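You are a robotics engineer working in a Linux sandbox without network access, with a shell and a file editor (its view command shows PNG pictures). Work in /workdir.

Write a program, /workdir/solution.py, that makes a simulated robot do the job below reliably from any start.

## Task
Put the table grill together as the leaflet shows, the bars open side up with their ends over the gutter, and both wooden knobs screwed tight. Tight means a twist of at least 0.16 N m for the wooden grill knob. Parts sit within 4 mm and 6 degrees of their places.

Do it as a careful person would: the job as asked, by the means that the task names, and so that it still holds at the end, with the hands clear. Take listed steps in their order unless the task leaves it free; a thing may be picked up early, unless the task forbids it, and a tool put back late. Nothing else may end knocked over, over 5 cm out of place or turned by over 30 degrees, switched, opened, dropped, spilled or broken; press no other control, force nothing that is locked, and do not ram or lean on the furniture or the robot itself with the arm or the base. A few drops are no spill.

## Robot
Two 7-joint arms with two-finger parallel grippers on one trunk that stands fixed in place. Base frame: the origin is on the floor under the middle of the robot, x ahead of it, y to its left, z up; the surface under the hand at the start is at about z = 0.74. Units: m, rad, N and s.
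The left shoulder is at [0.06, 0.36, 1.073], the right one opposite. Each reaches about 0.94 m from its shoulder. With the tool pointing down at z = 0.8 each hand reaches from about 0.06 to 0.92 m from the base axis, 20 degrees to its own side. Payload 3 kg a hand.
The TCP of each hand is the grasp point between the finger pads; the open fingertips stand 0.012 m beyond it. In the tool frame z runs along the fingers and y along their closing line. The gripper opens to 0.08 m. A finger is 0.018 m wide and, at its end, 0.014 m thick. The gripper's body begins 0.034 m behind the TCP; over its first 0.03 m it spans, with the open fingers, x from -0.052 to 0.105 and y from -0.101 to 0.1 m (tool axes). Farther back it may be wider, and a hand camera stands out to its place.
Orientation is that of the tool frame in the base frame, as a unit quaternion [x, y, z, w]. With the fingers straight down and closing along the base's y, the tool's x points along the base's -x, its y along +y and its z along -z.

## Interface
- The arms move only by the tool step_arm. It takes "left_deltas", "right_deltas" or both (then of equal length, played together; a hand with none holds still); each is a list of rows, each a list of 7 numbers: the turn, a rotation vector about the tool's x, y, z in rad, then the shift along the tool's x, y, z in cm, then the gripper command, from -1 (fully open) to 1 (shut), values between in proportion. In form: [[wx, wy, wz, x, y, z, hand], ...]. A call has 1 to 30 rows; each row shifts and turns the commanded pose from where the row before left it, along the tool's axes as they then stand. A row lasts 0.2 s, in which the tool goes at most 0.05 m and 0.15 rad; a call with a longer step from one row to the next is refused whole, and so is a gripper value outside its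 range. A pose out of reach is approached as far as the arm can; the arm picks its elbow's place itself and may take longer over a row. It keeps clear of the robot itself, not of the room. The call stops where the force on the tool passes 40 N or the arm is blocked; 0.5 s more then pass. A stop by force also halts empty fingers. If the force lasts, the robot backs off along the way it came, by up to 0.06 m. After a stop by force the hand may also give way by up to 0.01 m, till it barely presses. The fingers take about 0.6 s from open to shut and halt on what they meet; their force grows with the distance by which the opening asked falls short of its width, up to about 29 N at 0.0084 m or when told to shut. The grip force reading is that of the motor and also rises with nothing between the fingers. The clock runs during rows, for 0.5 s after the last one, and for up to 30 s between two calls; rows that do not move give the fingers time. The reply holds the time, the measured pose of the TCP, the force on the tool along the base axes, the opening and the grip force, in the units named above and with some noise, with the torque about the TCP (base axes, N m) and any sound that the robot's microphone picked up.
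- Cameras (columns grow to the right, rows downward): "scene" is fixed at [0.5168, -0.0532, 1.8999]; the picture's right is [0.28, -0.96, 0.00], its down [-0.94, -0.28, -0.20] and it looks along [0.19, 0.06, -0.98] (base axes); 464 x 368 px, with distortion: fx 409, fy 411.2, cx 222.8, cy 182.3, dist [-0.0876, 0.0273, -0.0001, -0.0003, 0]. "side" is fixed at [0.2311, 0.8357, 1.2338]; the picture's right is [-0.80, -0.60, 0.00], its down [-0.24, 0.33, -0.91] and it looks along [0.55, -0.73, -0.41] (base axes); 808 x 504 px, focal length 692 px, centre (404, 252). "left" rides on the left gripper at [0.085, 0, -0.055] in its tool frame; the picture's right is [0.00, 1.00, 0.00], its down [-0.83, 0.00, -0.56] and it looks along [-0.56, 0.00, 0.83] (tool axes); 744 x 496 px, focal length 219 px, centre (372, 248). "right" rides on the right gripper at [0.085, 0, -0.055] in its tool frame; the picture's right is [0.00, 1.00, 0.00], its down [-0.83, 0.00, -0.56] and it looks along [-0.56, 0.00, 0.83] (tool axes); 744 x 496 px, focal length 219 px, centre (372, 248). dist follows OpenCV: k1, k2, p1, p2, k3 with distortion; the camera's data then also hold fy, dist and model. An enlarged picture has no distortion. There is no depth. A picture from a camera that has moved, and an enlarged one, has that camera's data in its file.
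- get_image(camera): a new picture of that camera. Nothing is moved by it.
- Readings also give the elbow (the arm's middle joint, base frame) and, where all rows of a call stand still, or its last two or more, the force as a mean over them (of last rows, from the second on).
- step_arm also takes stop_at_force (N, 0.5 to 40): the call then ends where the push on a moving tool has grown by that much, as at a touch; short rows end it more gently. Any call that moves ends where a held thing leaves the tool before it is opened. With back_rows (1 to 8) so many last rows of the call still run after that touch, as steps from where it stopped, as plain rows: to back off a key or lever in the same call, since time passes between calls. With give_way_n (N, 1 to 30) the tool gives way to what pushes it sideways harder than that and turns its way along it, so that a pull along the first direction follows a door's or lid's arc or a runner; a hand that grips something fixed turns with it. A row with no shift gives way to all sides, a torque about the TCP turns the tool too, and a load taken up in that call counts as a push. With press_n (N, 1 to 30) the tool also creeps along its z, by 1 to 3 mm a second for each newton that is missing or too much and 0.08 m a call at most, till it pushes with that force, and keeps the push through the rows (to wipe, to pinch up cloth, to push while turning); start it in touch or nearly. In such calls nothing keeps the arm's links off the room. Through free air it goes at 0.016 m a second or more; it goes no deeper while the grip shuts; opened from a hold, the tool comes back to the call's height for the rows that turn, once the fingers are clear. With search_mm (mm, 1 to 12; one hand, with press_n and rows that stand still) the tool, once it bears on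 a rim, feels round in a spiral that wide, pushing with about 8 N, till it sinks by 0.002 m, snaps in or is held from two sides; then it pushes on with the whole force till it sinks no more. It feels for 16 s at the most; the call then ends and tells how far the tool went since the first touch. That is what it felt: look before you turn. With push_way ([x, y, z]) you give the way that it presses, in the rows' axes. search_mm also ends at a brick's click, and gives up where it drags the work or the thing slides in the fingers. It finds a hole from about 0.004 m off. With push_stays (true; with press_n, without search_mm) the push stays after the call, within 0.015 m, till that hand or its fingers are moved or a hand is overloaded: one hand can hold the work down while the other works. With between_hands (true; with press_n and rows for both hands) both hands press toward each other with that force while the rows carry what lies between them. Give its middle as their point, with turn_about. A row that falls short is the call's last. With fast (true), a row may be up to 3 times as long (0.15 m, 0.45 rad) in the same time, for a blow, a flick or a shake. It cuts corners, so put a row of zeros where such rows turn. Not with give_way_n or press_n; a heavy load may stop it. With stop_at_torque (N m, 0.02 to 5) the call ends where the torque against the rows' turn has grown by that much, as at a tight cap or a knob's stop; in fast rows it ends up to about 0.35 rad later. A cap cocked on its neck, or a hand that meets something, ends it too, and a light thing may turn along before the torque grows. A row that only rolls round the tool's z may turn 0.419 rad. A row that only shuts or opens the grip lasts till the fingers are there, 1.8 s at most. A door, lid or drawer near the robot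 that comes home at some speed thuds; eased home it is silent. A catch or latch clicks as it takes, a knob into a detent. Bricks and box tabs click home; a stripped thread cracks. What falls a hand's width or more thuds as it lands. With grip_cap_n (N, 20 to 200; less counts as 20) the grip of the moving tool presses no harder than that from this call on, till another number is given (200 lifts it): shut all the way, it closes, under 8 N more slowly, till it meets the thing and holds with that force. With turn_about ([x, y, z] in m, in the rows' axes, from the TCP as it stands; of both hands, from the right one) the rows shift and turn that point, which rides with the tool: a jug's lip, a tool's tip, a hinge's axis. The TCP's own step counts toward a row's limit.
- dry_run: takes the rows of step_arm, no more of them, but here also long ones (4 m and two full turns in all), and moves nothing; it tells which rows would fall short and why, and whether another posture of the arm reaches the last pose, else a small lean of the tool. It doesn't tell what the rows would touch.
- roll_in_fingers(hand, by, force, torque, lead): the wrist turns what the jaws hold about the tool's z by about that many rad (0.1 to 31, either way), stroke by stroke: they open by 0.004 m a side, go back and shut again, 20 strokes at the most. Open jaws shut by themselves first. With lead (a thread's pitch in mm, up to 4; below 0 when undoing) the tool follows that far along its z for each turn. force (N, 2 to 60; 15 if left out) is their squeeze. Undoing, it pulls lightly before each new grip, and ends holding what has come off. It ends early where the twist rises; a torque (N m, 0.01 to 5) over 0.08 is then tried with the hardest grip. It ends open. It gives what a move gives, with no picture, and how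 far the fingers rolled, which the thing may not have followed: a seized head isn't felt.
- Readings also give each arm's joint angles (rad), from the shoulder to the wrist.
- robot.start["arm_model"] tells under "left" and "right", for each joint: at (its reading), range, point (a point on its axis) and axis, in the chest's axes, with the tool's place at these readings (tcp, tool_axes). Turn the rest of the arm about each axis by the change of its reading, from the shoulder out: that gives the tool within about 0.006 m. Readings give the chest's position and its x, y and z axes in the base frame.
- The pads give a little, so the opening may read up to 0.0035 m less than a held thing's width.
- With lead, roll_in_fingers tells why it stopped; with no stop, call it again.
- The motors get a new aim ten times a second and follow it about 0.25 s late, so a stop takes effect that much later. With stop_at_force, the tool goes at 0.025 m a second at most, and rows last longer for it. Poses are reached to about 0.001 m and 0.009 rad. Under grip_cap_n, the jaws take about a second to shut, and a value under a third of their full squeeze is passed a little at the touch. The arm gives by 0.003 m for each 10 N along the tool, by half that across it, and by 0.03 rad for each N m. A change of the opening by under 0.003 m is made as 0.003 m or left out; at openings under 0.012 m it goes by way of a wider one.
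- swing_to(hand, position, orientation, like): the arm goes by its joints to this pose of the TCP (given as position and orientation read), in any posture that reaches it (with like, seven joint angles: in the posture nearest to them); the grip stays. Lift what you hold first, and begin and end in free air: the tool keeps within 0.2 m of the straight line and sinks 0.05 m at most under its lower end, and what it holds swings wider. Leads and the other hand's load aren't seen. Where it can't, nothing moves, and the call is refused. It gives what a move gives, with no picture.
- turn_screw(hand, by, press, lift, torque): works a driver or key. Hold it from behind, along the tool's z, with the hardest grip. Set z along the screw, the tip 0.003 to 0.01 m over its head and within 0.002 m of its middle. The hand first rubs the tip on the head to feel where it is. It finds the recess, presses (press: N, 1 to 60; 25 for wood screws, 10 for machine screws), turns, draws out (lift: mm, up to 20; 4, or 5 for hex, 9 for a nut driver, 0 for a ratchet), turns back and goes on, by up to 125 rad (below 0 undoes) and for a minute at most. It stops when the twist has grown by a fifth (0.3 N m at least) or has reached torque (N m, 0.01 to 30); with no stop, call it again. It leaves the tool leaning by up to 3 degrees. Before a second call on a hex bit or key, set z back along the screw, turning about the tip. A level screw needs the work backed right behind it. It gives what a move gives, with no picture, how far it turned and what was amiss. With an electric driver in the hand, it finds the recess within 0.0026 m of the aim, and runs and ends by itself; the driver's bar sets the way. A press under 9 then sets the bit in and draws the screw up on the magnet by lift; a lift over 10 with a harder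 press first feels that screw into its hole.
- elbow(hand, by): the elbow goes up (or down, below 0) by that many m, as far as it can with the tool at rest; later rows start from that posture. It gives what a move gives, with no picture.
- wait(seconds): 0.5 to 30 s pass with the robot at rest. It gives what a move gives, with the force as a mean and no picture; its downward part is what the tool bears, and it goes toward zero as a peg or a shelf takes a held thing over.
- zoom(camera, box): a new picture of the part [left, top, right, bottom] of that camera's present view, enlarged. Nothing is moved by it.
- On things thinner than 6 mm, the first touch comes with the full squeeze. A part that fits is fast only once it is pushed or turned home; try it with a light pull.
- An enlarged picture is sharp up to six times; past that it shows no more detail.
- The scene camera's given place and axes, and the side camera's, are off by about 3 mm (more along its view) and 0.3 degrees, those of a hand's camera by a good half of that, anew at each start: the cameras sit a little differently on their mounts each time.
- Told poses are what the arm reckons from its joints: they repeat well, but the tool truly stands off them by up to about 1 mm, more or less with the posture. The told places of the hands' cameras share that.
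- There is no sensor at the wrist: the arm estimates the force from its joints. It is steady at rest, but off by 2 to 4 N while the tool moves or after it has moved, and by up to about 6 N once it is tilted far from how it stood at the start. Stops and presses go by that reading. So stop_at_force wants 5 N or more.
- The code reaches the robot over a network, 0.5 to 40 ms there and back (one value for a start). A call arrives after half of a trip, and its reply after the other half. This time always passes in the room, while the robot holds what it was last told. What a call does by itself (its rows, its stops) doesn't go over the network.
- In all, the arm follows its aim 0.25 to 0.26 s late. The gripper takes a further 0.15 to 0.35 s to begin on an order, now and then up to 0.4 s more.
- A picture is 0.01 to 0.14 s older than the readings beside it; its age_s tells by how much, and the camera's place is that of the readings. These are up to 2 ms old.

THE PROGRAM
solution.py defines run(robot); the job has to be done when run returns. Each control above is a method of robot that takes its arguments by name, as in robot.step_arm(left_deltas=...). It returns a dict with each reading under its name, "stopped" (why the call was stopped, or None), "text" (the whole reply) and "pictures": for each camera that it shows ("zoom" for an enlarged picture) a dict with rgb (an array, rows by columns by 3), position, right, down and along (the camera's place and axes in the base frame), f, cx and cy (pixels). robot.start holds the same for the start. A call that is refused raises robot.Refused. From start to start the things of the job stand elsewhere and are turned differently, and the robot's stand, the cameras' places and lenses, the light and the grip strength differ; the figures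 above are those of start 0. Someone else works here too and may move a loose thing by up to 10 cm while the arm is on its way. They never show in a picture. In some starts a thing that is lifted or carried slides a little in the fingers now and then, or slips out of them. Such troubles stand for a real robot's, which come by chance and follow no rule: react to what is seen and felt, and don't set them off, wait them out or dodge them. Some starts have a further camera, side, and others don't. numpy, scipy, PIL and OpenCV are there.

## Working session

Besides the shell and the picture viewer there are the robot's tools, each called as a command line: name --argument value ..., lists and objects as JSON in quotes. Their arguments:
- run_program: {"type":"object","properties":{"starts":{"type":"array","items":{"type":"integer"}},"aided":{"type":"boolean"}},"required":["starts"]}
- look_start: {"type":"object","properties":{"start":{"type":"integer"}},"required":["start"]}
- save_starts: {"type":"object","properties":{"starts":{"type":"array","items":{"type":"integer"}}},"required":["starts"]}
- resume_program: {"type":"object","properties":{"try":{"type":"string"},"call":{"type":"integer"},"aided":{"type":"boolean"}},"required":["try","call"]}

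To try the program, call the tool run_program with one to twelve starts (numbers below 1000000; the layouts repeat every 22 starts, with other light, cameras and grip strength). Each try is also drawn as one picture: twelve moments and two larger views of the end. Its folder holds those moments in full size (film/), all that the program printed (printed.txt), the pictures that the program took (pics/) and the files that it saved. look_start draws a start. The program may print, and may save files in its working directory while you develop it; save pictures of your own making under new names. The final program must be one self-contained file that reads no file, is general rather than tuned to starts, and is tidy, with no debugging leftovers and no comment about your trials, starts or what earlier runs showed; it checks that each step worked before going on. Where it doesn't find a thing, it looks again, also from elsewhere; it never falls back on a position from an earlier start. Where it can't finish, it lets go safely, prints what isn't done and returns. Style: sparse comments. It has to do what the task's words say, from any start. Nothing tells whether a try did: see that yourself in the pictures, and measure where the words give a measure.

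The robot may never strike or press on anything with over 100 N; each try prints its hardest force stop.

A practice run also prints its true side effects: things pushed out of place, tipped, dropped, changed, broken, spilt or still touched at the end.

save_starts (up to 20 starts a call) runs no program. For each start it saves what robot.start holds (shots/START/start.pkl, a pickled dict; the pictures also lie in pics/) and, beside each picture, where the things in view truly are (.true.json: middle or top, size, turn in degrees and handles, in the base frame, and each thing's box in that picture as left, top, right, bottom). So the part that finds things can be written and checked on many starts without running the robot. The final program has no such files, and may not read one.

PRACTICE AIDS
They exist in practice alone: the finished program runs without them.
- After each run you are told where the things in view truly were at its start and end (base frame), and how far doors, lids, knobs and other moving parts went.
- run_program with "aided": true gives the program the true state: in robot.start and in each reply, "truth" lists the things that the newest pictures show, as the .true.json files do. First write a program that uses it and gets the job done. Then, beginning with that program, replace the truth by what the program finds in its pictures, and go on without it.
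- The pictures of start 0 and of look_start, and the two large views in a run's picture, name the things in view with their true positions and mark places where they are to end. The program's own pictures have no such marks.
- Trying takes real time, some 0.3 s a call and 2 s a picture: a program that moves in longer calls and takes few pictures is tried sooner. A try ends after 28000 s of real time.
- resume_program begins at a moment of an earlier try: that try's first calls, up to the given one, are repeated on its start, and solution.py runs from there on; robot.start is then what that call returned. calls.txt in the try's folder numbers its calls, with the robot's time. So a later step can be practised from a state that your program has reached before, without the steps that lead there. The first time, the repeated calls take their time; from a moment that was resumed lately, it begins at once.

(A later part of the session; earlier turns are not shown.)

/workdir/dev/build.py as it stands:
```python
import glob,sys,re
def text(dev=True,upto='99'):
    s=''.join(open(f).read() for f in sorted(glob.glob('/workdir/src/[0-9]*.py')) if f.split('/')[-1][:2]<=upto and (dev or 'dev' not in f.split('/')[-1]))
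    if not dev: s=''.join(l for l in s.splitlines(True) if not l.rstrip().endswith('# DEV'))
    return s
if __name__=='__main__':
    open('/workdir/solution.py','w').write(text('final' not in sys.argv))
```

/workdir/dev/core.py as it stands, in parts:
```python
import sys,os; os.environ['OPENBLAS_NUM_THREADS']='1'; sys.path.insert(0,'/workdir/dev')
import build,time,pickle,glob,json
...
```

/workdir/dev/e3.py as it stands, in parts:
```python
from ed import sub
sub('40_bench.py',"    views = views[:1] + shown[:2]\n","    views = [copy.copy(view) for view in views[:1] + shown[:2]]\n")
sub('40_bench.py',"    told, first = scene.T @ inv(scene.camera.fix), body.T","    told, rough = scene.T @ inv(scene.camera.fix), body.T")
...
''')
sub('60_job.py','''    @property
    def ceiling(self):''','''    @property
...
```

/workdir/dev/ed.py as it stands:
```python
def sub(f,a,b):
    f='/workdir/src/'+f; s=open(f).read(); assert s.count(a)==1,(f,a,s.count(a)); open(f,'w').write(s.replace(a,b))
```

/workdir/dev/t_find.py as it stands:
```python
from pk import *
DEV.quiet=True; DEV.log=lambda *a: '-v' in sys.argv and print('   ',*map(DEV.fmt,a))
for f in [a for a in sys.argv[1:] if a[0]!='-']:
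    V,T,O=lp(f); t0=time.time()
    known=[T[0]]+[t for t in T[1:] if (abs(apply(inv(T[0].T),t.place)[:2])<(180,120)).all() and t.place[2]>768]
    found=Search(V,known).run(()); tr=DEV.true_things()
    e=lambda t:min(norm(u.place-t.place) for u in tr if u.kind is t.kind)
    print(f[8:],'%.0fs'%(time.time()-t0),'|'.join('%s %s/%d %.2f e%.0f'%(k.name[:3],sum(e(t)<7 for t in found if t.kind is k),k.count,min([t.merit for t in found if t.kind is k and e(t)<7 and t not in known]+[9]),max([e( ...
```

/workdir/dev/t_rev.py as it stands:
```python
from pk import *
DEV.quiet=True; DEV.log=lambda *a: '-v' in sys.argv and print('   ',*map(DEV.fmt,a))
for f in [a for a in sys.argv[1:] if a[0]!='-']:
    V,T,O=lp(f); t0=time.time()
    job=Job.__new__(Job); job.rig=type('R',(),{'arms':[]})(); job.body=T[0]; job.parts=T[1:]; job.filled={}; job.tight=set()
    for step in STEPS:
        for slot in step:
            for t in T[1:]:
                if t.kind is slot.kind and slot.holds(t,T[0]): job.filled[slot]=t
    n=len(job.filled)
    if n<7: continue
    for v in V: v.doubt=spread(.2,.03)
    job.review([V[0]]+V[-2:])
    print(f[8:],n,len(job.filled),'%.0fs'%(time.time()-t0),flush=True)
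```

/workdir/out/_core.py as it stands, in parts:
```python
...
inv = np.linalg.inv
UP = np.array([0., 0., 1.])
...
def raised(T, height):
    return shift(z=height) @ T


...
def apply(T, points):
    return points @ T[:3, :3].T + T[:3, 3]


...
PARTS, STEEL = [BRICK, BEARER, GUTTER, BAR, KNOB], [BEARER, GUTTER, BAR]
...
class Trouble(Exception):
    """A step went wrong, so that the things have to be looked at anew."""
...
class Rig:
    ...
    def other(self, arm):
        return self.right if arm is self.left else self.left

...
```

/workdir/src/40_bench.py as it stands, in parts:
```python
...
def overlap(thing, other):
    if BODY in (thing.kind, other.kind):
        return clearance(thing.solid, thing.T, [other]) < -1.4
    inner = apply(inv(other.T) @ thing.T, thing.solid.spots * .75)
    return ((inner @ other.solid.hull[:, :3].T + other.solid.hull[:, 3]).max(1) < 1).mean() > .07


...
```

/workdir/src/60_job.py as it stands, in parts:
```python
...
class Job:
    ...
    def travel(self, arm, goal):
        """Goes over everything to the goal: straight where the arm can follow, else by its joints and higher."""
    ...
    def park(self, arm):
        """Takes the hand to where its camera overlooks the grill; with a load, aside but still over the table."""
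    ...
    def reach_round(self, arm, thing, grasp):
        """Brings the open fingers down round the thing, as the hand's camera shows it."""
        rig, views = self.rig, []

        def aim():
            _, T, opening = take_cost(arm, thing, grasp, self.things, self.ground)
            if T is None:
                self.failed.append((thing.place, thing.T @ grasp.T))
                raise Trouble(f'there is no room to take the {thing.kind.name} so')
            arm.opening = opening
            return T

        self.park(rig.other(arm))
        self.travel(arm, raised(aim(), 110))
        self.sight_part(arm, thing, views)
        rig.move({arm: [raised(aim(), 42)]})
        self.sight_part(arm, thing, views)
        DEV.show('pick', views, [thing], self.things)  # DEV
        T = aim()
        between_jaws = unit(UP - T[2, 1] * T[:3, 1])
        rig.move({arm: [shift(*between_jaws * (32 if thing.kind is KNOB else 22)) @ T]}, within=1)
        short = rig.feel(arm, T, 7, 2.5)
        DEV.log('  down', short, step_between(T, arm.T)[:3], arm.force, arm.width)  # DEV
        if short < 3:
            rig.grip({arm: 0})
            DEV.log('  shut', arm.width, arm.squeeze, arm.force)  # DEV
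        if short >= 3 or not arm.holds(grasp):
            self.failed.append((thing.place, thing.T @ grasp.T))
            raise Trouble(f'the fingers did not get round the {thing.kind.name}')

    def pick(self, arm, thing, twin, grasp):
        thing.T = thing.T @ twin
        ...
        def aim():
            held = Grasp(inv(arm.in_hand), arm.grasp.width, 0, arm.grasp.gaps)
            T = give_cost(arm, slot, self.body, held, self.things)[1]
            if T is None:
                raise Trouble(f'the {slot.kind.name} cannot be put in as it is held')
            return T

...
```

```bash
cd /workdir/runs; grep -E "fill|plan|TROUBLE|parts|^      " 022_start39/log.txt | cut -c1-200 | head -50; grep -c TROUBLE 022*/log.txt; grep -h -A3 "parts (" 0{16,17,18,22}*/log.txt | grep "^      " | cut -c1-200 | sort | uniq | head -70
```

```text
[29 25s]   parts (4 2 1 6 2) 
      bar [ 768.7 -339.1  781.2] yaw 0.5 pitch 0.6 roll 8.6 m 0.39 err[ -76.3 -579.1   15.2] 1
[46 75s] == fill brick [94.5  0.  32.5]
[46 75s] plan 8.36 right [ 728.2 -394.4  762.3] [-0.   0.  16.5] [ 0.  0. -1.]
[52 87s] !!!!!!!! TROUBLE there is no room to take the brick so
[81 110s]   parts (4 2 1 6 2)
[81 110s] == fill brick [94.5  0.  32.5]
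[81 110s] plan 7.82 right [ 872.1 -393.6  763.3] [-2.5  0.  14.7] [ 0.2  0.  -1. ]
[106 174s] == fill brick [-94.5   0.   32.5]
[137 223s]   parts (4 2 1 6 2)
[137 223s] plan 5.86 right [ 715.9 -394.1  762. ] [-0.  0. 14.] [ 0.  0. -1.]
[162 286s] == fill brick [31.5  0.  32.5]
[162 286s] plan 11.69 right [ 641.2 -456.2  760.4] [-0.   0.   9.5] [ 0.  0. -1.]
[189 319s] == fill brick [-31.5   0.   32.5]
[189 319s] plan 14.08 right [ 872.2 -457.6  763.6] [-2.5  0.  10.2] [ 0.2  0.  -1. ]
[215 352s] == fill bearer [ 0. 72. 77.]
[215 352s] plan 1.60 right [ 799.8 -291.6  766.4] [-0.   0.  14.5] [ 0.  0. -1.]
[238 381s] == fill bearer [  0. -72.  71.]
[238 381s] plan 1.93 right [ 799.5 -253.5  767.2] [-0.   0.  14.5] [ 0.  0. -1.]
[260 410s] == fill gutter [   0.  -103.5   57. ]
[260 410s] plan 1.72 right [ 799.7 -338.5  762.3] [-0.  13.5 10. ] [ 0.  0. -1.]
[284 441s] == fill bar [105.   -6.4  87.4]
[284 441s] plan 2.36 left [844.6 240.3 766.1] [ 1.3 10.9 14. ] [-0.1  0.  -1. ]
[309 477s] == fill bar [63.  -6.4 87.4]
[309 477s] plan 3.37 left [845.3 277.6 766.4] [ 1.3 10.9 14. ] [-0.1  0.  -1. ]
[334 513s] == fill bar [21.  -6.4 87.4]
[334 513s] plan 3.54 left [845.3 315.4 766.3] [ 1.3 10.9 14. ] [-0.1  0.  -1. ]
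[361 554s] == fill bar [-21.   -6.4  87.4]
[361 554s] plan 3.66 left [845.1 353.3 766.5] [ 1.3 10.9 14. ] [-0.1  0.  -1. ]
[387 594s] == fill bar [-63.   -6.4  87.4]
[387 594s] plan 4.13 left [844.9 431.  764.9] [-1.3 10.9 14. ] [ 0.1  0.  -1. ]
[410 627s] == fill bar [-105.    -6.4   87.4]
[410 627s] plan 3.37 left [845.4 391.3 766.5] [-1.3 10.9 14. ] [ 0.1  0.  -1. ]
[433 657s] == fill knob [173.   0.  88.]
[433 657s] plan 5.64 left [690.5 250.6 766.7] [12.  0.  2.] [-0.6  0.  -0.8]
[485 894s] == fill knob [-173.    0.   88.]
[485 894s] plan 6.27 left [684.2 361.6 766.9] [12.  0.  2.] [-0.6  0.  -0.8]
[557 1131s]   parts (4 2 1 6 2)
022_start23/log.txt:0
022_start25/log.txt:1
022_start27/log.txt:1
022_start31/log.txt:2
022_start33/log.txt:9
022_start34/log.txt:1
022_start38/log.txt:3
022_start39/log.txt:1
022_start40/log.txt:9
022_start41/log.txt:2
022_start42/log.txt:3
022_start43/log.txt:1
      bar [ 606.4 -192.8  772. ] yaw 180.0 pitch -0.6 roll 177.5 m 0.47 err[-26.6 -30.8 -56. ] 1 
      bar [ 768.7 -339.1  781.2] yaw 0.5 pitch 0.6 roll 8.6 m 0.39 err[ -76.3 -579.1   15.2] 1
      bar [580.5 535.6 753.5] yaw 91.6 pitch -0.0 roll 6.0 m 0.37 err[-0.5 -0.4  5.5] 0
      bar [580.6 535.7 752.5] yaw 91.5 pitch 0.5 roll 4.1 m 0.39 err[-0.4 -0.3  4.5] 1
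      bar [580.7 535.4 754.3] yaw 91.6 pitch 0.1 roll 4.8 m 0.37 err[-0.3 -0.6  6.3] 0
      bar [580.7 535.4 754.5] yaw 91.6 pitch 0.7 roll 5.3 m 0.35 err[-0.3 -0.6  6.5] 1
      bar [580.7 535.5 752.7] yaw 91.6 pitch 0.4 roll 5.1 m 0.39 err[-0.3 -0.5  4.7] 1
      bar [580.7 535.5 753. ] yaw 91.6 pitch 0.0 roll 4.0 m 0.39 err[-0.3 -0.5  5. ] 0
      bar [580.9 535.3 753.5] yaw 91.5 pitch 0.6 roll 4.3 m 0.37 err[-0.1 -0.7  5.5] 1
      bar [581.  535.2 753.8] yaw 91.6 pitch 0.6 roll 4.1 m 0.36 err[-0.  -0.8  5.8] 1
      bar [581.  535.3 753.7] yaw 91.6 pitch 0.5 roll 4.1 m 0.38 err[ 0.  -0.7  5.7] 1
      bar [581.1 536.1 752.9] yaw 91.4 pitch 1.7 roll 3.2 m 0.42 err[0.1 0.1 4.9] 2
      bar [585.4 322.3 756.3] yaw 80.4 pitch -0.4 roll 2.3 m 0.35 err[ 0.4 -4.7  8.3] 1
      bar [808.9 349.7 770.2] yaw 4.0 pitch 0.7 roll -0.3 m 0.39 err[ 0.9 -0.3  4.2] 1
      bar [809.  349.5 770.4] yaw 4.0 pitch 0.6 roll -0.2 m 0.37 err[ 1.  -0.5  4.4] 1
      bar [811.6 324.  754. ] yaw 4.1 pitch -0.3 roll 176.2 m 0.35 err[  0.6  12.  -12. ] 0
      bar [856.1 316.8 770.1] yaw 175.3 pitch 0.3 roll 2.2 m 0.39 err[-0.9 -0.2  4.1] 0
      bearer [ 629.5 -724.2  778.2] yaw 89.9 pitch -0.8 roll 1.1 m 0.44 err[  51.5 -694.2  -32.8] 1
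      bearer [ 629.5 -724.3  778. ] yaw 89.9 pitch -0.5 roll 1.1 m 0.44 err[  51.5 -694.3  -33. ] 1
      bearer [ 629.5 -725.   777.1] yaw 89.9 pitch -0.7 roll 1.1 m 0.44 err[  51.5 -695.   -33.9] 1
      bearer [ 629.6 -723.6  779.5] yaw 90.0 pitch -0.7 roll 1.3 m 0.44 err[  51.6 -693.6  -31.5] 1
      bearer [ 629.6 -723.7  778.8] yaw 89.9 pitch -0.4 roll 1.1 m 0.44 err[  51.6 -693.7  -32.2] 0
      bearer [ 629.6 -724.   779.2] yaw 89.9 pitch -0.7 roll 1.0 m 0.44 err[  51.6 -694.   -31.8] 1 
      bearer [ 629.9 -723.6  778.9] yaw 89.9 pitch -0.6 roll 1.0 m 0.44 err[  51.9 -693.6  -32.1] 1
      bearer [483.9 655.6 765.1] yaw 89.8 pitch 0.9 roll 10.1 m 0.52 err[-76.1 585.6 -45.9] 1 
      bearer [484.  423.6 763.7] yaw 91.1 pitch -4.7 roll 11.6 m 0.57 err[-76.  353.6 -47.3] 5
      bearer [484.1 423.5 764. ] yaw 90.4 pitch -1.1 roll 11.4 m 0.54 err[-75.9 353.5 -47. ] 1
      bearer [484.1 423.8 764.1] yaw 90.6 pitch -1.9 roll 11.6 m 0.58 err[-75.9 353.8 -46.9] 2
      bearer [484.1 656.4 766.1] yaw 89.9 pitch 0.3 roll 10.2 m 0.52 err[-75.9 586.4 -44.9] 0
      bearer [484.2 372.7 764.2] yaw 90.4 pitch -1.3 roll 11.4 m 0.58 err[-75.8 302.7 -46.8] 1 
      bearer [484.7 648.7 769.3] yaw 89.7 pitch 1.5 roll 10.2 m 0.53 err[-75.3 578.7 -41.7] 1
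      bearer [484.9 659.7 769.2] yaw 89.3 pitch 3.5 roll 10.2 m 0.52 err[-75.1 589.7 -41.8] 4
      bearer [485.3 411.5 769.1] yaw 90.1 pitch 0.1 roll 10.7 m 0.55 err[-74.7 341.5 -41.9] 0
      bearer [485.3 653.2 771.6] yaw 89.5 pitch 2.3 roll 10.2 m 0.53 err[-74.7 583.2 -39.4] 2
      bearer [485.6 653.3 771.9] yaw 89.5 pitch 2.5 roll 10.2 m 0.52 err[-74.4 583.3 -39.1] 3
      bearer [485.6 663.8 773.4] yaw 89.0 pitch 4.9 roll 10.3 m 0.52 err[-74.4 593.8 -37.6] 5
      brick [ 523.1 -140.6  745.8] yaw 90.1 pitch 0.6 roll 86.2 m 0.68 err[-117.9   15.4  -26.2] 90
      brick [ 530.9 -108.6  727.2] yaw 89.6 pitch 3.1 roll 7.7 m 0.56 err[-119.1   16.4  -44.8] 90
      brick [ 531.4 -108.8  729. ] yaw 89.5 pitch 3.2 roll 7.9 m 0.58 err[-118.6   16.2  -43. ] 90
      brick [ 531.5 -108.8  727.5] yaw 89.6 pitch 1.2 roll 6.7 m 0.51 err[-118.5   16.2  -44.5] 90
      brick [ 532.4 -137.4  755. ] yaw 90.0 pitch 0.1 roll -3.6 m 0.56 err[-108.6   18.6  -17. ] 90
      brick [ 532.4 -137.6  756.1] yaw 90.0 pitch -0.2 roll -3.6 m 0.58 err[-108.6   18.4  -15.9] 90
      brick [ 532.5 -130.   755.9] yaw 90.0 pitch -2.4 roll -3.8 m 0.58 err[-108.5   26.   -16.1] 90
      brick [ 532.5 -130.5  755.7] yaw 89.9 pitch -3.0 roll -3.8 m 0.51 err[-108.5   25.5  -16.3] 90
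      brick [ 532.5 -137.8  756. ] yaw 90.0 pitch -0.7 roll -3.6 m 0.58 err[-108.5   18.2  -16. ] 90
      brick [ 532.6 -137.5  753.1] yaw 90.0 pitch -1.2 roll -3.5 m 0.58 err[-108.4   18.5  -18.9] 90
      brick [ 532.6 -137.5  753.1] yaw 90.0 pitch -1.4 roll -3.8 m 0.59 err[-108.4   18.5  -18.9] 90
      brick [ 532.7 -137.1  752.5] yaw 90.2 pitch 1.7 roll -3.7 m 0.55 err[-108.3   18.9  -19.5] 90
      brick [ 532.8 -136.6  752.8] yaw 90.1 pitch 1.3 roll -3.8 m 0.58 err[-108.2   19.4  -19.2] 90
      brick [505.8  47.7 764.5] yaw 91.5 pitch -1.7 roll 0.5 m 0.56 err[-125.2    7.7   -7.5] 89 
      brick [506.   47.7 764.4] yaw 91.6 pitch -2.3 roll 0.6 m 0.56 err[-125.     7.7   -7.6] 88
      brick [512.6  47.1 756.2] yaw 89.6 pitch -3.1 roll 1.8 m 0.56 err[-118.4    7.1  -15.8] 90
      brick [514.   47.2 761.9] yaw 89.6 pitch -3.0 roll 0.6 m 0.57 err[-117.     7.2  -10.1] 90
      brick [514.   47.2 763.9] yaw 89.5 pitch -2.3 roll 3.6 m 0.57 err[-117.     7.2   -8.1] 89 
      brick [514.6 145.4 759.8] yaw 89.7 pitch 1.5 roll -2.0 m 0.51 err[-116.4  -18.6  -12.2] 90
      brick [515.4  47.6 770.5] yaw 89.7 pitch -3.2 roll 1.8 m 0.55 err[-115.6    7.6   -1.5] 90
      brick [515.9 145.1 766.7] yaw 89.5 pitch 2.2 roll -0.8 m 0.52 err[-115.1  -18.9   -5.3] 89
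      brick [532.6 -66.7 753.6] yaw 90.0 pitch -0.1 roll -3.4 m 0.65 err[-108.4   26.3  -18.4] 90
      brick [532.8 -64.7 749.9] yaw 90.1 pitch 0.2 roll -3.4 m 0.65 err[-108.2   28.3  -22.1] 90
      brick [532.8 -67.9 750.7] yaw 90.1 pitch -0.2 roll -3.5 m 0.59 err[-108.2   25.1  -21.3] 90
      brick [642.4  44.1 766.5] yaw 0.5 pitch 1.4 roll 0.1 m 0.48 err[ 1.4 -0.9 -5.5] 1
      brick [679.   15.  777.4] yaw -0.3 pitch -3.8 roll 1.9 m 0.45 err[-2.   1.   5.4] 4
      gutter [ 749.9 -393.   759.1] yaw 0.0 pitch 0.2 roll -2.9 m 0.36 err[-0.1 -3.  -2.9] 0 
      gutter [ 750.8 -391.   766.1] yaw 180.0 pitch -0.1 roll -173.4 m 0.44 err[ 0.8 -1.   4.1] 0
      gutter [ 751.  -391.1  765.8] yaw 180.0 pitch -0.3 roll -172.5 m 0.43 err[ 1.  -1.1  3.8] 0 
```

```bash
cd /workdir/dev; cat > /tmp/e.py <<'E'
import sys; sys.path.insert(0,'/workdir/dev')
from ed import sub
sub('40_bench.py','''    inner = apply(inv(other.T) @ thing.T, thing.solid.spots * .75)
''','''    along, off = other.T[:3, 0], thing.place - other.place
    # Long parts that lie in line, one over the other, are one and the same seen twice.
    if thing.kind in STEEL and other.kind in STEEL and abs(along @ thing.T[:3, 0]) > .99:
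        if (abs(np.array([along, np.cross(UP, along), UP]) @ off) < (100, 6, 30)).all():
            return True
    inner = apply(inv(other.T) @ thing.T, thing.solid.spots * .75)
''')
sub('60_job.py','''                self.failed.append((thing.place, thing.T @ grasp.T))
                raise Trouble(f'there is no room''','''                raise Trouble(f'there is no room''')
sub('60_job.py','''        self.park(rig.other(arm))
        self.travel(arm, raised(aim(), 110))
''','''        self.failed.append((thing.place, thing.T @ grasp.T))
        self.park(rig.other(arm))
        self.travel(arm, raised(aim(), 110))
''')
sub('60_job.py','''            self.failed.append((thing.place, thing.T @ grasp.T))
            raise Trouble(f'the fingers did not get round the {thing.kind.name}')
''','''            raise Trouble(f'the fingers did not get round the {thing.kind.name}')
        self.failed.pop()
''')
E
python3 /tmp/e.py; (python3 t_find.py ../runs/022_start39/d029_survey.pkl ../runs/018_start32/d028_survey.pkl > /tmp/a.txt 2>&1 &) ; sleep 3; for d in ../runs/022_*; do ls $d/d*_survey.pkl | tail -1; done | xargs python3 t_rev.py; cat /tmp/a.txt
```

```text
022_start23/d484_survey.pkl 15 15 4s
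022_start25/d546_survey.pkl 15 15 4s
022_start27/d501_survey.pkl 15 15 4s
022_start31/d594_survey.pkl 15 15 4s
022_start34/d592_survey.pkl 15 15 4s
022_start38/d697_survey.pkl 15 15 4s
022_start39/d557_survey.pkl 15 15 4s
022_start40/d633_survey.pkl 14 14 4s
a bar has left its place
022_start41/d591_survey.pkl 15 14 4s
022_start42/d674_survey.pkl 15 15 3s
022_start43/d532_survey.pkl 15 15 4s
022_start39/d029_survey.pkl 31s bri 4/4 0.71 e1|bea 2/2 0.71 e0|gut 1/1 0.65 e0|bar 6/6 0.50 e4|kno 2/2 0.60 e1 []
018_start32/d028_survey.pkl 12s bri 4/4 0.68 e1|bea 2/2 0.63 e1|gut 1/1 0.56 e1|bar 6/6 0.58 e1|kno 2/2 0.64 e1 []
```

```bash
cd /workdir/dev; python3 build.py; python3 -m pyflakes ../solution.py 2>/dev/null | head; rm -rf ../out/src_024; cp -r ../src ../out/src_024
```

```text
(no output)
```

run_program --starts '[55,62,47,53,63,64,59,60,65,58,54,44]' --aided true

```text
start 55: the program ran to its end; ended at 1066 s after 554 calls; force stops 0; side effects: none; picture: runs/024_start55/film.png
truly, at the start (base frame, m): table grill body middle [0.74, -0.181, 0.781], turned -1.0 degrees; grill bar middle [0.763, 0.344, 0.766], turned -84.0 degrees; grill bar middle [0.767, 0.307, 0.766], turned -84.0 degrees; grill bar middle [0.771, 0.269, 0.766], turned -84.0 degrees; grill bar middle [0.776, 0.231, 0.766], turned -84.0 degrees; grill bar middle [0.78, 0.193, 0.766], turned -84.0 degrees; grill bar middle [0.784, 0.155, 0.766], turned -84.0 degrees; notched bearer middle [0.75, -0.355, 0.766], turned 1.0 degrees; notched bearer middle [0.751, -0.392, 0.766], turned 1.0 degrees; grease gutter middle [0.752, -0.44, 0.762], turned 1.0 degrees; fire brick middle [0.681, -0.496, 0.763], turned -89.0 degrees; fire brick middle [0.683, -0.56,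 0.763], turned -89.0 degrees; fire brick middle [0.825, -0.492, 0.763], turned -89.0 degrees; fire brick middle [0.827, -0.556, 0.763], turned -89.0 degrees; wooden grill knob middle [0.623, 0.235, 0.767], turned 137.0 degrees; wooden grill knob middle [0.627, 0.184, 0.777], turned -174.0 degrees
truly, at the end (base frame, m): table grill body middle [0.612, -0.06, 0.781], turned -89.0 degrees; grill bar middle [0.623, 0.003, 0.828], turned -89.0 degrees; grill bar middle [0.622, 0.045, 0.828], turned -89.0 degrees; grill bar middle [0.623, -0.039, 0.828], turned 91.0 degrees; grill bar middle [0.623, -0.081, 0.828], turned 91.0 degrees; grill bar middle [0.623, -0.123, 0.828], turned 91.0 degrees; grill bar middle [0.626, -0.165, 0.828], turned -89.0 degrees; notched bearer middle [0.558, -0.061, 0.811], turned 91.0 degrees; notched bearer middle [0.701, -0.059, 0.817], turned 91.0 degrees; grease gutter middle [0.527, -0.062, 0.797], turned 91.0 degrees; fire brick middle [0.631, -0.155, 0.772], turned -89.0 degrees; fire brick middle [0.63, -0.093, 0.772], turned -89.0 degrees; fire brick middle [0.629, 0.036, 0.772], turned -89.0 degrees; fire brick middle [0.629, -0.028, 0.772], turned -89.0 degrees; wooden grill knob middle [0.627, 0.113, 0.828], turned -152.0 degrees; wooden grill knob middle [0.632, -0.233, 0.828], turned 157.0 degrees

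start 62: the program ran to its end; ended at 1185 s after 658 calls; force stops 0; side effects: none; picture: runs/024_start62/film.png
truly, at the start (base frame, m): table grill body middle [0.771, -0.02, 0.781], turned -93.0 degrees; grill bar middle [0.866, 0.43, 0.766], turned -95.0 degrees; grill bar middle [0.863, 0.392, 0.766], turned -95.0 degrees; grill bar middle [0.86, 0.354, 0.766], turned -95.0 degrees; grill bar middle [0.857, 0.317, 0.766], turned -95.0 degrees; grill bar middle [0.854, 0.279, 0.766], turned -95.0 degrees; grill bar middle [0.851, 0.241, 0.766], turned -95.0 degrees; notched bearer middle [0.8, -0.255, 0.766], turned 0.0 degrees; notched bearer middle [0.8, -0.292, 0.766], turned 0.0 degrees; grease gutter middle [0.8, -0.34, 0.762], turned 0.0 degrees; fire brick middle [0.728, -0.394, 0.763], turned -90.0 degrees; fire brick middle [0.728, -0.458, 0.763], turned -90.0 degrees; fire brick middle [0.872, -0.394, 0.763], turned -90.0 degrees; fire brick middle [0.872, -0.458, 0.763], turned -90.0 degrees; wooden grill knob middle [0.696, 0.418, 0.767], turned -19.0 degrees; wooden grill knob middle [0.665, 0.264, 0.767], turned 37.0 degrees
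truly, at the end (base frame, m): table grill body middle [0.665, -0.02, 0.781], turned -90.0 degrees; grill bar middle [0.675, 0.085, 0.828], turned -90.0 degrees; grill bar middle [0.677, 0.043, 0.828], turned 90.0 degrees; grill bar middle [0.677, 0.001, 0.828], turned 90.0 degrees; grill bar middle [0.676, -0.041, 0.828], turned 90.0 degrees; grill bar middle [0.678, -0.083, 0.828], turned 90.0 degrees; grill bar middle [0.676, -0.125, 0.828], turned -90.0 degrees; notched bearer middle [0.61, -0.02, 0.811], turned 90.0 degrees; notched bearer middle [0.754, -0.02, 0.817], turned 90.0 degrees; grease gutter middle [0.579, -0.02, 0.797], turned 90.0 degrees; fire brick middle [0.682, -0.115, 0.772], turned -90.0 degrees; fire brick middle [0.682, -0.052, 0.772], turned -90.0 degrees; fire brick middle [0.681, 0.076, 0.772], turned -90.0 degrees; fire brick middle [0.682, 0.013, 0.772], turned -90.0 degrees; wooden grill knob middle [0.682, -0.193, 0.828], turned -142.0 degrees; wooden grill knob middle [0.682, 0.153, 0.828], turned -20.0 degrees
stopped in row 5 (right hand): the held thing left the tool; the commanded pose is now the measured one

start 47: the program ran to its end; ended at 1412 s after 748 calls; force stops 0; side effects: none; picture: runs/024_start47/film.png
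truly, at the start (base frame, m): table grill body middle [0.719, -0.138, 0.781], turned -3.0 degrees; grill bar middle [0.806, 0.388, 0.766], turned -86.0 degrees; grill bar middle [0.808, 0.35, 0.766], turned -86.0 degrees; grill bar middle [0.811, 0.312, 0.766], turned -86.0 degrees; grill bar middle [0.814, 0.275, 0.766], turned -86.0 degrees; grill bar middle [0.817, 0.237, 0.766], turned -86.0 degrees; grill bar middle [0.819, 0.199, 0.766], turned -86.0 degrees; notched bearer middle [0.75, -0.305, 0.766], turned 0.0 degrees; notched bearer middle [0.75, -0.342, 0.766], turned 0.0 degrees; grease gutter middle [0.75, -0.39, 0.762], turned 0.0 degrees; fire brick middle [0.678, -0.444, 0.763], turned -90.0 degrees; fire brick middle [0.678, -0.508, 0.763], turned -90.0 degrees; fire brick middle [0.822, -0.444, 0.763], turned -90.0 degrees; fire brick middle [0.822, -0.508, 0.763], turned -90.0 degrees; wooden grill knob middle [0.623, 0.32, 0.767], turned 49.0 degrees; wooden grill knob middle [0.625, 0.24, 0.767], turned -61.0 degrees
truly, at the end (base frame, m): table grill body middle [0.633, -0.03, 0.781], turned -89.0 degrees; grill bar middle [0.644, 0.032, 0.828], turned -89.0 degrees; grill bar middle [0.642, 0.075, 0.828], turned -89.0 degrees; grill bar middle [0.644, -0.01, 0.828], turned 91.0 degrees; grill bar middle [0.644, -0.052, 0.828], turned 91.0 degrees; grill bar middle [0.645, -0.094, 0.828], turned 91.0 degrees; grill bar middle [0.643, -0.136, 0.828], turned -89.0 degrees; notched bearer middle [0.722, -0.029, 0.817], turned 91.0 degrees; notched bearer middle [0.578, -0.032, 0.811], turned 91.0 degrees; grease gutter middle [0.548, -0.031, 0.797], turned 91.0 degrees; fire brick middle [0.65, -0.126, 0.772], turned -89.0 degrees;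 fire brick middle [0.65, -0.062, 0.772], turned -89.0 degrees; fire brick middle [0.649, 0.065, 0.772], turned -89.0 degrees; fire brick middle [0.649, 0.002, 0.772], turned -90.0 degrees; wooden grill knob middle [0.652, -0.203, 0.828], turned -122.0 degrees; wooden grill knob middle [0.648, 0.143, 0.828], turned -144.0 degrees
stopped in row 5 (right hand): the held thing left the tool; the commanded pose is now the measured one
the gutter is not where it was
there is no room to take the knob so

start 53: the program ran to its end; ended at 1539 s after 924 calls; force stops 0; side effects: none; picture: runs/024_start53/film.png
truly, at the start (base frame, m): table grill body middle [0.727, 0.004, 0.781], turned 178.0 degrees; grill bar middle [0.805, 0.436, 0.766], turned -86.0 degrees; grill bar middle [0.808, 0.398, 0.766], turned -86.0 degrees; grill bar middle [0.81, 0.36, 0.766], turned -86.0 degrees; grill bar middle [0.813, 0.322, 0.766], turned -86.0 degrees; grill bar middle [0.816, 0.284, 0.766], turned -86.0 degrees; grill bar middle [0.818, 0.246, 0.766], turned -86.0 degrees; notched bearer middle [0.75, -0.255, 0.766], turned 0.0 degrees; notched bearer middle [0.75, -0.292, 0.766], turned 0.0 degrees; grease gutter middle [0.75, -0.34, 0.762], turned 0.0 degrees; fire brick middle [0.678, -0.394, 0.763], turned -90.0 degrees; fire brick middle [0.678, -0.458, 0.763], turned -90.0 degrees; fire brick middle [0.822, -0.394, 0.763], turned -90.0 degrees; fire brick middle [0.822, -0.458, 0.763], turned -90.0 degrees; wooden grill knob middle [0.59, 0.358, 0.756], turned 61.0 degrees; wooden grill knob middle [0.625, 0.288, 0.767], turned -179.0 degrees
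truly, at the end (base frame, m): table grill body middle [0.643, -0.007, 0.781], turned -91.0 degrees; grill bar middle [0.656, 0.055, 0.828], turned -90.0 degrees; grill bar middle [0.656, 0.097, 0.828], turned -90.0 degrees; grill bar middle [0.655, 0.013, 0.828], turned 90.0 degrees; grill bar middle [0.654, -0.029, 0.828], turned 90.0 degrees; grill bar middle [0.653, -0.071, 0.828], turned 90.0 degrees; grill bar middle [0.653, -0.113, 0.828], turned -90.0 degrees; notched bearer middle [0.589, -0.007, 0.811], turned 89.0 degrees; notched bearer middle [0.732, -0.008, 0.817], turned 89.0 degrees; grease gutter middle [0.557, -0.006, 0.797], turned 89.0 degrees; fire brick middle [0.658, -0.102, 0.772], turned -90.0 degrees; fire brick middle [0.658, -0.041, 0.772], turned -91.0 degrees; fire brick middle [0.661, 0.088, 0.772], turned -91.0 degrees; fire brick middle [0.661, 0.023, 0.772], turned -91.0 degrees; wooden grill knob middle [0.662, 0.165, 0.828], turned 3.0 degrees; wooden grill knob middle [0.658, -0.181, 0.828], turned -177.0 degrees
the brick does not stay put in the fingers
the fingers did not get round the knob
the fingers did not get round the knob
there is no room to take the knob so
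there is no room to take the knob so
the fingers did not get round the knob

start 63: the program ran to its end; ended at 1079 s after 565 calls; force stops 0; side effects: none; picture: runs/024_start63/film.png
truly, at the start (base frame, m): table grill body middle [0.737, 0.088, 0.781], turned -93.0 degrees; grill bar middle [0.795, 0.53, 0.766], turned -90.0 degrees; grill bar middle [0.795, 0.492, 0.766], turned -90.0 degrees; grill bar middle [0.795, 0.454, 0.766], turned -90.0 degrees; grill bar middle [0.795, 0.416, 0.766], turned -90.0 degrees; grill bar middle [0.795, 0.378, 0.766], turned -90.0 degrees; grill bar middle [0.795, 0.34, 0.766], turned -90.0 degrees; notched bearer middle [0.747, -0.155, 0.766], turned -2.0 degrees; notched bearer middle [0.745, -0.192, 0.766], turned -2.0 degrees; grease gutter middle [0.744, -0.24, 0.762], turned -2.0 degrees; fire brick middle [0.67, -0.291, 0.763], turned -92.0 degrees; fire brick middle [0.667, -0.355, 0.763], turned -92.0 degrees; fire brick middle [0.814, -0.296, 0.763], turned -92.0 degrees; fire brick middle [0.811, -0.36, 0.763], turned -92.0 degrees; wooden grill knob middle [0.562, 0.473, 0.756], turned 110.0 degrees; wooden grill knob middle [0.65, 0.365, 0.767], turned 115.0 degrees
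truly, at the end (base frame, m): table grill body middle [0.602, 0.081, 0.781], turned -90.0 degrees; grill bar middle [0.614, 0.143, 0.828], turned -90.0 degrees; grill bar middle [0.612, 0.185, 0.828], turned -90.0 degrees; grill bar middle [0.614, 0.101, 0.828], turned 90.0 degrees; grill bar middle [0.613, 0.06, 0.828], turned 90.0 degrees; grill bar middle [0.614, 0.018, 0.828], turned 90.0 degrees; grill bar middle [0.613, -0.025, 0.828], turned -90.0 degrees; notched bearer middle [0.547, 0.08, 0.811], turned 90.0 degrees; notched bearer middle [0.691, 0.081, 0.817], turned 90.0 degrees; grease gutter middle [0.516, 0.081, 0.797], turned 90.0 degrees; fire brick middle [0.62, 0.177, 0.772], turned -90.0 degrees; fire brick middle [0.62, 0.048, 0.772], turned -90.0 degrees; fire brick middle [0.619, -0.015, 0.772], turned -90.0 degrees; fire brick middle [0.619, 0.112, 0.772], turned -90.0 degrees; wooden grill knob middle [0.62, 0.254, 0.828], turned -1.0 degrees; wooden grill knob middle [0.62, -0.092, 0.828], turned 175.0 degrees

start 64: the program ran to its end; ended at 1163 s after 651 calls; force stops 0; side effects: none; picture: runs/024_start64/film.png
truly, at the start (base frame, m): table grill body middle [0.735, -0.054, 0.781], turned -85.0 degrees; grill bar middle [0.795, 0.38, 0.766], turned -90.0 degrees; grill bar middle [0.795, 0.342, 0.766], turned -90.0 degrees; grill bar middle [0.568, 0.315, 0.748], turned 4.0 degrees; grill bar middle [0.795, 0.266, 0.766], turned -90.0 degrees; grill bar middle [0.795, 0.228, 0.766], turned -90.0 degrees; grill bar middle [0.795, 0.19, 0.766], turned -90.0 degrees; notched bearer middle [0.742, -0.312, 0.766], turned 0.0 degrees; notched bearer middle [0.742, -0.349, 0.766], turned 0.0 degrees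; grease gutter middle [0.852, -0.38, 0.762], turned -179.0 degrees; fire brick middle [0.67, -0.451, 0.763], turned -90.0 degrees; fire brick middle [0.67, -0.515, 0.763], turned -90.0 degrees; fire brick middle [0.814, -0.451, 0.763], turned -90.0 degrees; fire brick middle [0.814, -0.515, 0.763], turned -90.0 degrees; wooden grill knob middle [0.657, 0.311, 0.767], turned -30.0 degrees; wooden grill knob middle [0.645, 0.196, 0.767], turned 6.0 degrees
truly, at the end (base frame, m): table grill body middle [0.625, -0.043, 0.781], turned -87.0 degrees; grill bar middle [0.635, 0.019, 0.828], turned -87.0 degrees; grill bar middle [0.637, -0.022, 0.828], turned 93.0 degrees; grill bar middle [0.631, 0.061, 0.828], turned 93.0 degrees; grill bar middle [0.638, -0.107, 0.828], turned -87.0 degrees; grill bar middle [0.639, -0.064, 0.828], turned -87.0 degrees; grill bar middle [0.64, -0.148, 0.828], turned -87.0 degrees; notched bearer middle [0.571, -0.046, 0.811], turned 93.0 degrees; notched bearer middle [0.714, -0.04, 0.817], turned 93.0 degrees; grease gutter middle [0.539, -0.048, 0.797], turned 93.0 degrees; fire brick middle [0.646, -0.136, 0.772], turned -87.0 degrees; fire brick middle [0.643, -0.075, 0.772], turned -87.0 degrees; fire brick middle [0.639, 0.053, 0.772], turned -87.0 degrees; fire brick middle [0.641, -0.011, 0.772], turned -87.0 degrees; wooden grill knob middle [0.651, -0.215, 0.828], turned -128.0 degrees; wooden grill knob middle [0.635, 0.131, 0.828], turned 69.0 degrees
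stopped in row 5 (right hand): the held thing left the tool; the commanded pose is now the measured one
the fingers did not get round the gutter

start 59: the program ran to its end; ended at 1177 s after 658 calls; force stops 0; side effects: none; picture: runs/024_start59/film.png
truly, at the start (base frame, m): table grill body middle [0.734, 0.052, 0.781], turned -90.0 degrees; grill bar middle [0.795, 0.48, 0.766], turned -90.0 degrees; grill bar middle [0.795, 0.442, 0.766], turned -90.0 degrees; grill bar middle [0.795, 0.404, 0.766], turned -90.0 degrees; grill bar middle [0.795, 0.366, 0.766], turned -90.0 degrees; grill bar middle [0.795, 0.328, 0.766], turned -90.0 degrees; grill bar middle [0.795, 0.29, 0.766], turned -90.0 degrees; notched bearer middle [0.75, -0.205, 0.766], turned 0.0 degrees; notched bearer middle [0.75, -0.242, 0.766], turned 0.0 degrees; grease gutter middle [0.75, -0.29, 0.762], turned 0.0 degrees; fire brick middle [0.678, -0.344, 0.763], turned -90.0 degrees; fire brick middle [0.678, -0.408, 0.763], turned -90.0 degrees; fire brick middle [0.822, -0.344, 0.763], turned -90.0 degrees; fire brick middle [0.822, -0.408, 0.763], turned -90.0 degrees; wooden grill knob middle [0.613, 0.439, 0.767], turned 44.0 degrees; wooden grill knob middle [0.613, 0.322, 0.767], turned -102.0 degrees
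truly, at the end (base frame, m): table grill body middle [0.624, 0.03, 0.781], turned -90.0 degrees; grill bar middle [0.634, 0.092, 0.828], turned -90.0 degrees; grill bar middle [0.633, 0.134, 0.828], turned -90.0 degrees; grill bar middle [0.635, 0.05, 0.828], turned 90.0 degrees; grill bar middle [0.635, 0.008, 0.828], turned 90.0 degrees; grill bar middle [0.635, -0.034, 0.828], turned 90.0 degrees; grill bar middle [0.636, -0.075, 0.828], turned -90.0 degrees; notched bearer middle [0.713, 0.029, 0.817], turned 90.0 degrees; notched bearer middle [0.569, 0.03, 0.811], turned 90.0 degrees; grease gutter middle [0.539, 0.029, 0.797], turned 90.0 degrees; fire brick middle [0.641, -0.063, 0.772], turned -90.0 degrees; fire brick middle [0.64, -0.002, 0.772], turned -90.0 degrees; fire brick middle [0.64, 0.124, 0.772], turned -90.0 degrees; fire brick middle [0.64, 0.062, 0.772], turned -90.0 degrees; wooden grill knob middle [0.64, 0.203, 0.828], turned 91.0 degrees; wooden grill knob middle [0.642, -0.143, 0.828], turned -178.0 degrees

start 60: the program ran to its end; ended at 744 s after 514 calls; force stops 0; side effects: none; picture: runs/024_start60/film.png
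truly, at the start (base frame, m): table grill body middle [0.712, -0.117, 0.781], turned -92.0 degrees; grill bar middle [0.805, 0.342, 0.766], turned -89.0 degrees; grill bar middle [0.806, 0.304, 0.766], turned -89.0 degrees; grill bar middle [0.806, 0.266, 0.766], turned -89.0 degrees; grill bar middle [0.807, 0.228, 0.766], turned -89.0 degrees; grill bar middle [0.808, 0.19, 0.766], turned -89.0 degrees; grill bar middle [0.808, 0.152, 0.766], turned -89.0 degrees; notched bearer middle [0.75, -0.355, 0.766], turned 0.0 degrees; notched bearer middle [0.75, -0.392, 0.766], turned 0.0 degrees; grease gutter middle [0.75, -0.44, 0.762], turned 0.0 degrees; fire brick middle [0.678, -0.494, 0.763], turned -90.0 degrees; fire brick middle [0.678, -0.558, 0.763], turned -90.0 degrees; fire brick middle [0.896, -0.263, 0.752], turned -161.0 degrees; fire brick middle [0.822, -0.558, 0.763], turned -90.0 degrees; wooden grill knob middle [0.546, 0.222, 0.756], turned 48.0 degrees; wooden grill knob middle [0.631, 0.137, 0.767], turned 61.0 degrees
truly, at the end (base frame, m): table grill body middle [0.614, -0.08, 0.781], turned -90.0 degrees; grill bar middle [0.805, 0.342, 0.766], turned -89.0 degrees; grill bar middle [0.806, 0.304, 0.766], turned -89.0 degrees; grill bar middle [0.806, 0.266, 0.766], turned -89.0 degrees; grill bar middle [0.807, 0.228, 0.766], turned -89.0 degrees; grill bar middle [0.808, 0.19, 0.766], turned -89.0 degrees; grill bar middle [0.808, 0.152, 0.766], turned -89.0 degrees; notched bearer middle [0.75, -0.355, 0.766], turned 0.0 degrees; notched bearer middle [0.75, -0.392, 0.766], turned 0.0 degrees; grease gutter middle [0.75, -0.44, 0.762], turned 0.0 degrees; fire brick middle [0.631, -0.173, 0.772], turned -90.0 degrees; fire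 brick middle [0.631, 0.015, 0.772], turned -91.0 degrees; fire brick middle [0.953, -0.254, 0.752], turned -162.0 degrees; fire brick middle [0.631, -0.112, 0.772], turned -90.0 degrees; wooden grill knob middle [0.546, 0.222, 0.756], turned 48.0 degrees; wooden grill knob middle [0.649, 0.17, 0.767], turned 130.0 degrees
no brick can be taken
no brick can be taken
no brick can be taken
no brick can be taken
no brick can be taken
the fingers did not get round the brick
there is no room to take the brick so
no brick can be taken
no brick can be taken
Not done: 1 x brick, 2 x bearer, 1 x gutter, 6 x bar, 2 x knob

start 65: the program ran to its end; ended at 1176 s after 602 calls; force stops 0; side effects: none; picture: runs/024_start65/film.png
truly, at the start (base frame, m): table grill body middle [0.746, -0.063, 0.781], turned -42.0 degrees; grill bar middle [0.813, 0.39, 0.766], turned -86.0 degrees; grill bar middle [0.816, 0.352, 0.766], turned -86.0 degrees; grill bar middle [0.819, 0.314, 0.766], turned -86.0 degrees; grill bar middle [0.822, 0.276, 0.766], turned -86.0 degrees; grill bar middle [0.825, 0.238, 0.766], turned -86.0 degrees; grill bar middle [0.827, 0.2, 0.766], turned -86.0 degrees; notched bearer middle [0.8, -0.305, 0.766], turned 0.0 degrees; notched bearer middle [0.8, -0.342, 0.766], turned 0.0 degrees; grease gutter middle [0.8, -0.39, 0.762], turned 0.0 degrees; fire brick middle [0.728, -0.444, 0.763], turned -90.0 degrees; fire brick middle [0.728, -0.508, 0.763], turned -90.0 degrees; fire brick middle [0.872, -0.444, 0.763], turned -90.0 degrees; fire brick middle [0.872, -0.508, 0.763], turned -90.0 degrees; wooden grill knob middle [0.635, 0.288, 0.767], turned -171.0 degrees; wooden grill knob middle [0.65, 0.18, 0.767],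 turned 178.0 degrees
truly, at the end (base frame, m): table grill body middle [0.663, -0.019, 0.781], turned -90.0 degrees; grill bar middle [0.673, 0.043, 0.828], turned -90.0 degrees; grill bar middle [0.672, 0.085, 0.828], turned -90.0 degrees; grill bar middle [0.674, 0.001, 0.828], turned 90.0 degrees; grill bar middle [0.674, -0.041, 0.828], turned 90.0 degrees; grill bar middle [0.675, -0.083, 0.828], turned 90.0 degrees; grill bar middle [0.674, -0.125, 0.828], turned -90.0 degrees; notched bearer middle [0.608, -0.021, 0.811], turned 90.0 degrees; notched bearer middle [0.752, -0.02, 0.817], turned 90.0 degrees; grease gutter middle [0.577, -0.019, 0.797], turned 90.0 degrees; fire brick middle [0.68, -0.114, 0.772], turned -90.0 degrees; fire brick middle [0.68, -0.051, 0.772], turned -89.0 degrees; fire brick middle [0.679, 0.074, 0.772], turned -90.0 degrees; fire brick middle [0.679, 0.011, 0.772], turned -90.0 degrees; wooden grill knob middle [0.681, -0.192, 0.828], turned 165.0 degrees; wooden grill knob middle [0.679, 0.154, 0.828], turned -30.0 degrees

start 58: the program ran to its end; ended at 1198 s after 611 calls; force stops 0; side effects: none; picture: runs/024_start58/film.png
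truly, at the start (base frame, m): table grill body middle [0.77, 0.033, 0.781], turned 178.0 degrees; grill bar middle [0.833, 0.483, 0.766], turned -87.0 degrees; grill bar middle [0.835, 0.445, 0.766], turned -87.0 degrees; grill bar middle [0.837, 0.408, 0.766], turned -87.0 degrees; grill bar middle [0.839, 0.37, 0.766], turned -87.0 degrees; grill bar middle [0.842, 0.332, 0.766], turned -87.0 degrees; grill bar middle [0.844, 0.294, 0.766], turned -87.0 degrees; notched bearer middle [0.8, -0.205, 0.766], turned 0.0 degrees; notched bearer middle [0.8, -0.242, 0.766], turned 0.0 degrees; grease gutter middle [0.8, -0.29, 0.762], turned 0.0 degrees; fire brick middle [0.728, -0.344, 0.763], turned -90.0 degrees; fire brick middle [0.728, -0.408, 0.763], turned -90.0 degrees; fire brick middle [0.872, -0.344, 0.763], turned -90.0 degrees; fire brick middle [0.872, -0.408, 0.763], turned -90.0 degrees; wooden grill knob middle [0.641, 0.475, 0.767], turned 28.0 degrees; wooden grill knob middle [0.694, 0.209, 0.756], turned -86.0 degrees
truly, at the end (base frame, m): table grill body middle [0.665, -0.009, 0.781], turned -91.0 degrees; grill bar middle [0.679, 0.095, 0.828], turned -91.0 degrees; grill bar middle [0.676, 0.053, 0.828], turned 89.0 degrees; grill bar middle [0.677, 0.011, 0.828], turned 89.0 degrees; grill bar middle [0.675, -0.031, 0.828], turned 89.0 degrees; grill bar middle [0.674, -0.073, 0.828], turned 89.0 degrees; grill bar middle [0.673, -0.115, 0.828], turned -91.0 degrees; notched bearer middle [0.754, -0.012, 0.817], turned 88.0 degrees; notched bearer middle [0.61, -0.008, 0.811], turned 89.0 degrees; grease gutter middle [0.579, -0.006, 0.797], turned 89.0 degrees; fire brick middle [0.68, -0.105, 0.772], turned -91.0 degrees; fire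 brick middle [0.68, -0.041, 0.772], turned -91.0 degrees; fire brick middle [0.683, 0.087, 0.772], turned -92.0 degrees; fire brick middle [0.683, 0.023, 0.772], turned -91.0 degrees; wooden grill knob middle [0.678, -0.182, 0.828], turned 162.0 degrees; wooden grill knob middle [0.686, 0.164, 0.828], turned 142.0 degrees

start 54: the program ran to its end; ended at 1110 s after 597 calls; force stops 0; side effects: none; picture: runs/024_start54/film.png
truly, at the start (base frame, m): table grill body middle [0.767, -0.014, 0.781], turned 97.0 degrees; grill bar middle [0.851, 0.443, 0.766], turned -91.0 degrees; grill bar middle [0.85, 0.405, 0.766], turned -91.0 degrees; grill bar middle [0.85, 0.367, 0.766], turned -91.0 degrees; grill bar middle [0.849, 0.329, 0.766], turned -91.0 degrees; grill bar middle [0.849, 0.291, 0.766], turned -91.0 degrees; grill bar middle [0.848, 0.253, 0.766], turned -91.0 degrees; notched bearer middle [0.8, -0.255, 0.766], turned 0.0 degrees; notched bearer middle [0.8, -0.292, 0.766], turned 0.0 degrees; grease gutter middle [0.8, -0.34, 0.762], turned 0.0 degrees; fire brick middle [0.728, -0.394, 0.763], turned -90.0 degrees; fire brick middle [0.728, -0.458, 0.763], turned -90.0 degrees; fire brick middle [0.872, -0.394, 0.763], turned -90.0 degrees; fire brick middle [0.872, -0.458, 0.763], turned -90.0 degrees; wooden grill knob middle [0.687, 0.439, 0.767], turned -90.0 degrees; wooden grill knob middle [0.67, 0.247, 0.767], turned -155.0 degrees
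truly, at the end (base frame, m): table grill body middle [0.69, -0.029, 0.781], turned 90.0 degrees; grill bar middle [0.679, 0.033, 0.828], turned -89.0 degrees; grill bar middle [0.678, 0.075, 0.828], turned -89.0 degrees; grill bar middle [0.679, -0.009, 0.828], turned 91.0 degrees; grill bar middle [0.68, -0.051, 0.828], turned 91.0 degrees; grill bar middle [0.679, -0.093, 0.828], turned 91.0 degrees; grill bar middle [0.68, -0.135, 0.828], turned -89.0 degrees; notched bearer middle [0.601, -0.031, 0.817], turned 91.0 degrees; notched bearer middle [0.745, -0.029, 0.811], turned 90.0 degrees; grease gutter middle [0.777, -0.029, 0.797], turned 91.0 degrees; fire brick middle [0.672, -0.123, 0.772], turned -90.0 degrees; fire brick middle [0.672, -0.062, 0.772], turned -90.0 degrees; fire brick middle [0.672, 0.067, 0.772], turned -90.0 degrees; fire brick middle [0.672, 0.002, 0.772], turned -89.0 degrees; wooden grill knob middle [0.671, 0.144, 0.828], turned 107.0 degrees; wooden grill knob middle [0.674, -0.202, 0.828], turned -177.0 degrees

start 44: the program ran to its end; ended at 1110 s after 620 calls; force stops 0; side effects: none; picture: runs/024_start44/film.png
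truly, at the start (base frame, m): table grill body middle [0.674, 0.047, 0.781], turned -96.0 degrees; grill bar middle [0.816, 0.494, 0.766], turned -90.0 degrees; grill bar middle [0.816, 0.456, 0.766], turned -90.0 degrees; grill bar middle [0.815, 0.418, 0.766], turned -90.0 degrees; grill bar middle [0.815, 0.38, 0.766], turned -90.0 degrees; grill bar middle [0.815, 0.342, 0.766], turned -90.0 degrees; grill bar middle [0.815, 0.304, 0.766], turned -90.0 degrees; notched bearer middle [0.751, -0.21, 0.766], turned 0.0 degrees; notched bearer middle [0.751, -0.247, 0.766], turned 0.0 degrees; grease gutter middle [0.75, -0.295, 0.762], turned 0.0 degrees; fire brick middle [0.678, -0.348, 0.763], turned -90.0 degrees; fire brick middle [0.678, -0.412, 0.763], turned -90.0 degrees; fire brick middle [0.822, -0.349, 0.763], turned -90.0 degrees; fire brick middle [0.822, -0.413, 0.763], turned -90.0 degrees; wooden grill knob middle [0.637, 0.431, 0.767], turned 129.0 degrees; wooden grill knob middle [0.637, 0.344, 0.767], turned -73.0 degrees
truly, at the end (base frame, m): table grill body middle [0.625, 0.031, 0.781], turned -90.0 degrees; grill bar middle [0.635, 0.094, 0.828], turned -90.0 degrees; grill bar middle [0.638, 0.136, 0.828], turned -90.0 degrees; grill bar middle [0.637, 0.052, 0.828], turned 90.0 degrees; grill bar middle [0.636, 0.01, 0.828], turned 90.0 degrees; grill bar middle [0.636, -0.032, 0.828], turned 90.0 degrees; grill bar middle [0.637, -0.074, 0.828], turned -90.0 degrees; notched bearer middle [0.571, 0.031, 0.811], turned 90.0 degrees; notched bearer middle [0.714, 0.03, 0.817], turned 90.0 degrees; grease gutter middle [0.54, 0.031, 0.797], turned 90.0 degrees; fire brick middle [0.643, -0.063, 0.772], turned -90.0 degrees; fire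 brick middle [0.641, -0.002, 0.772], turned -90.0 degrees; fire brick middle [0.642, 0.126, 0.772], turned -90.0 degrees; fire brick middle [0.641, 0.062, 0.772], turned -90.0 degrees; wooden grill knob middle [0.642, -0.142, 0.828], turned 168.0 degrees; wooden grill knob middle [0.643, 0.204, 0.828], turned 115.0 degrees
```

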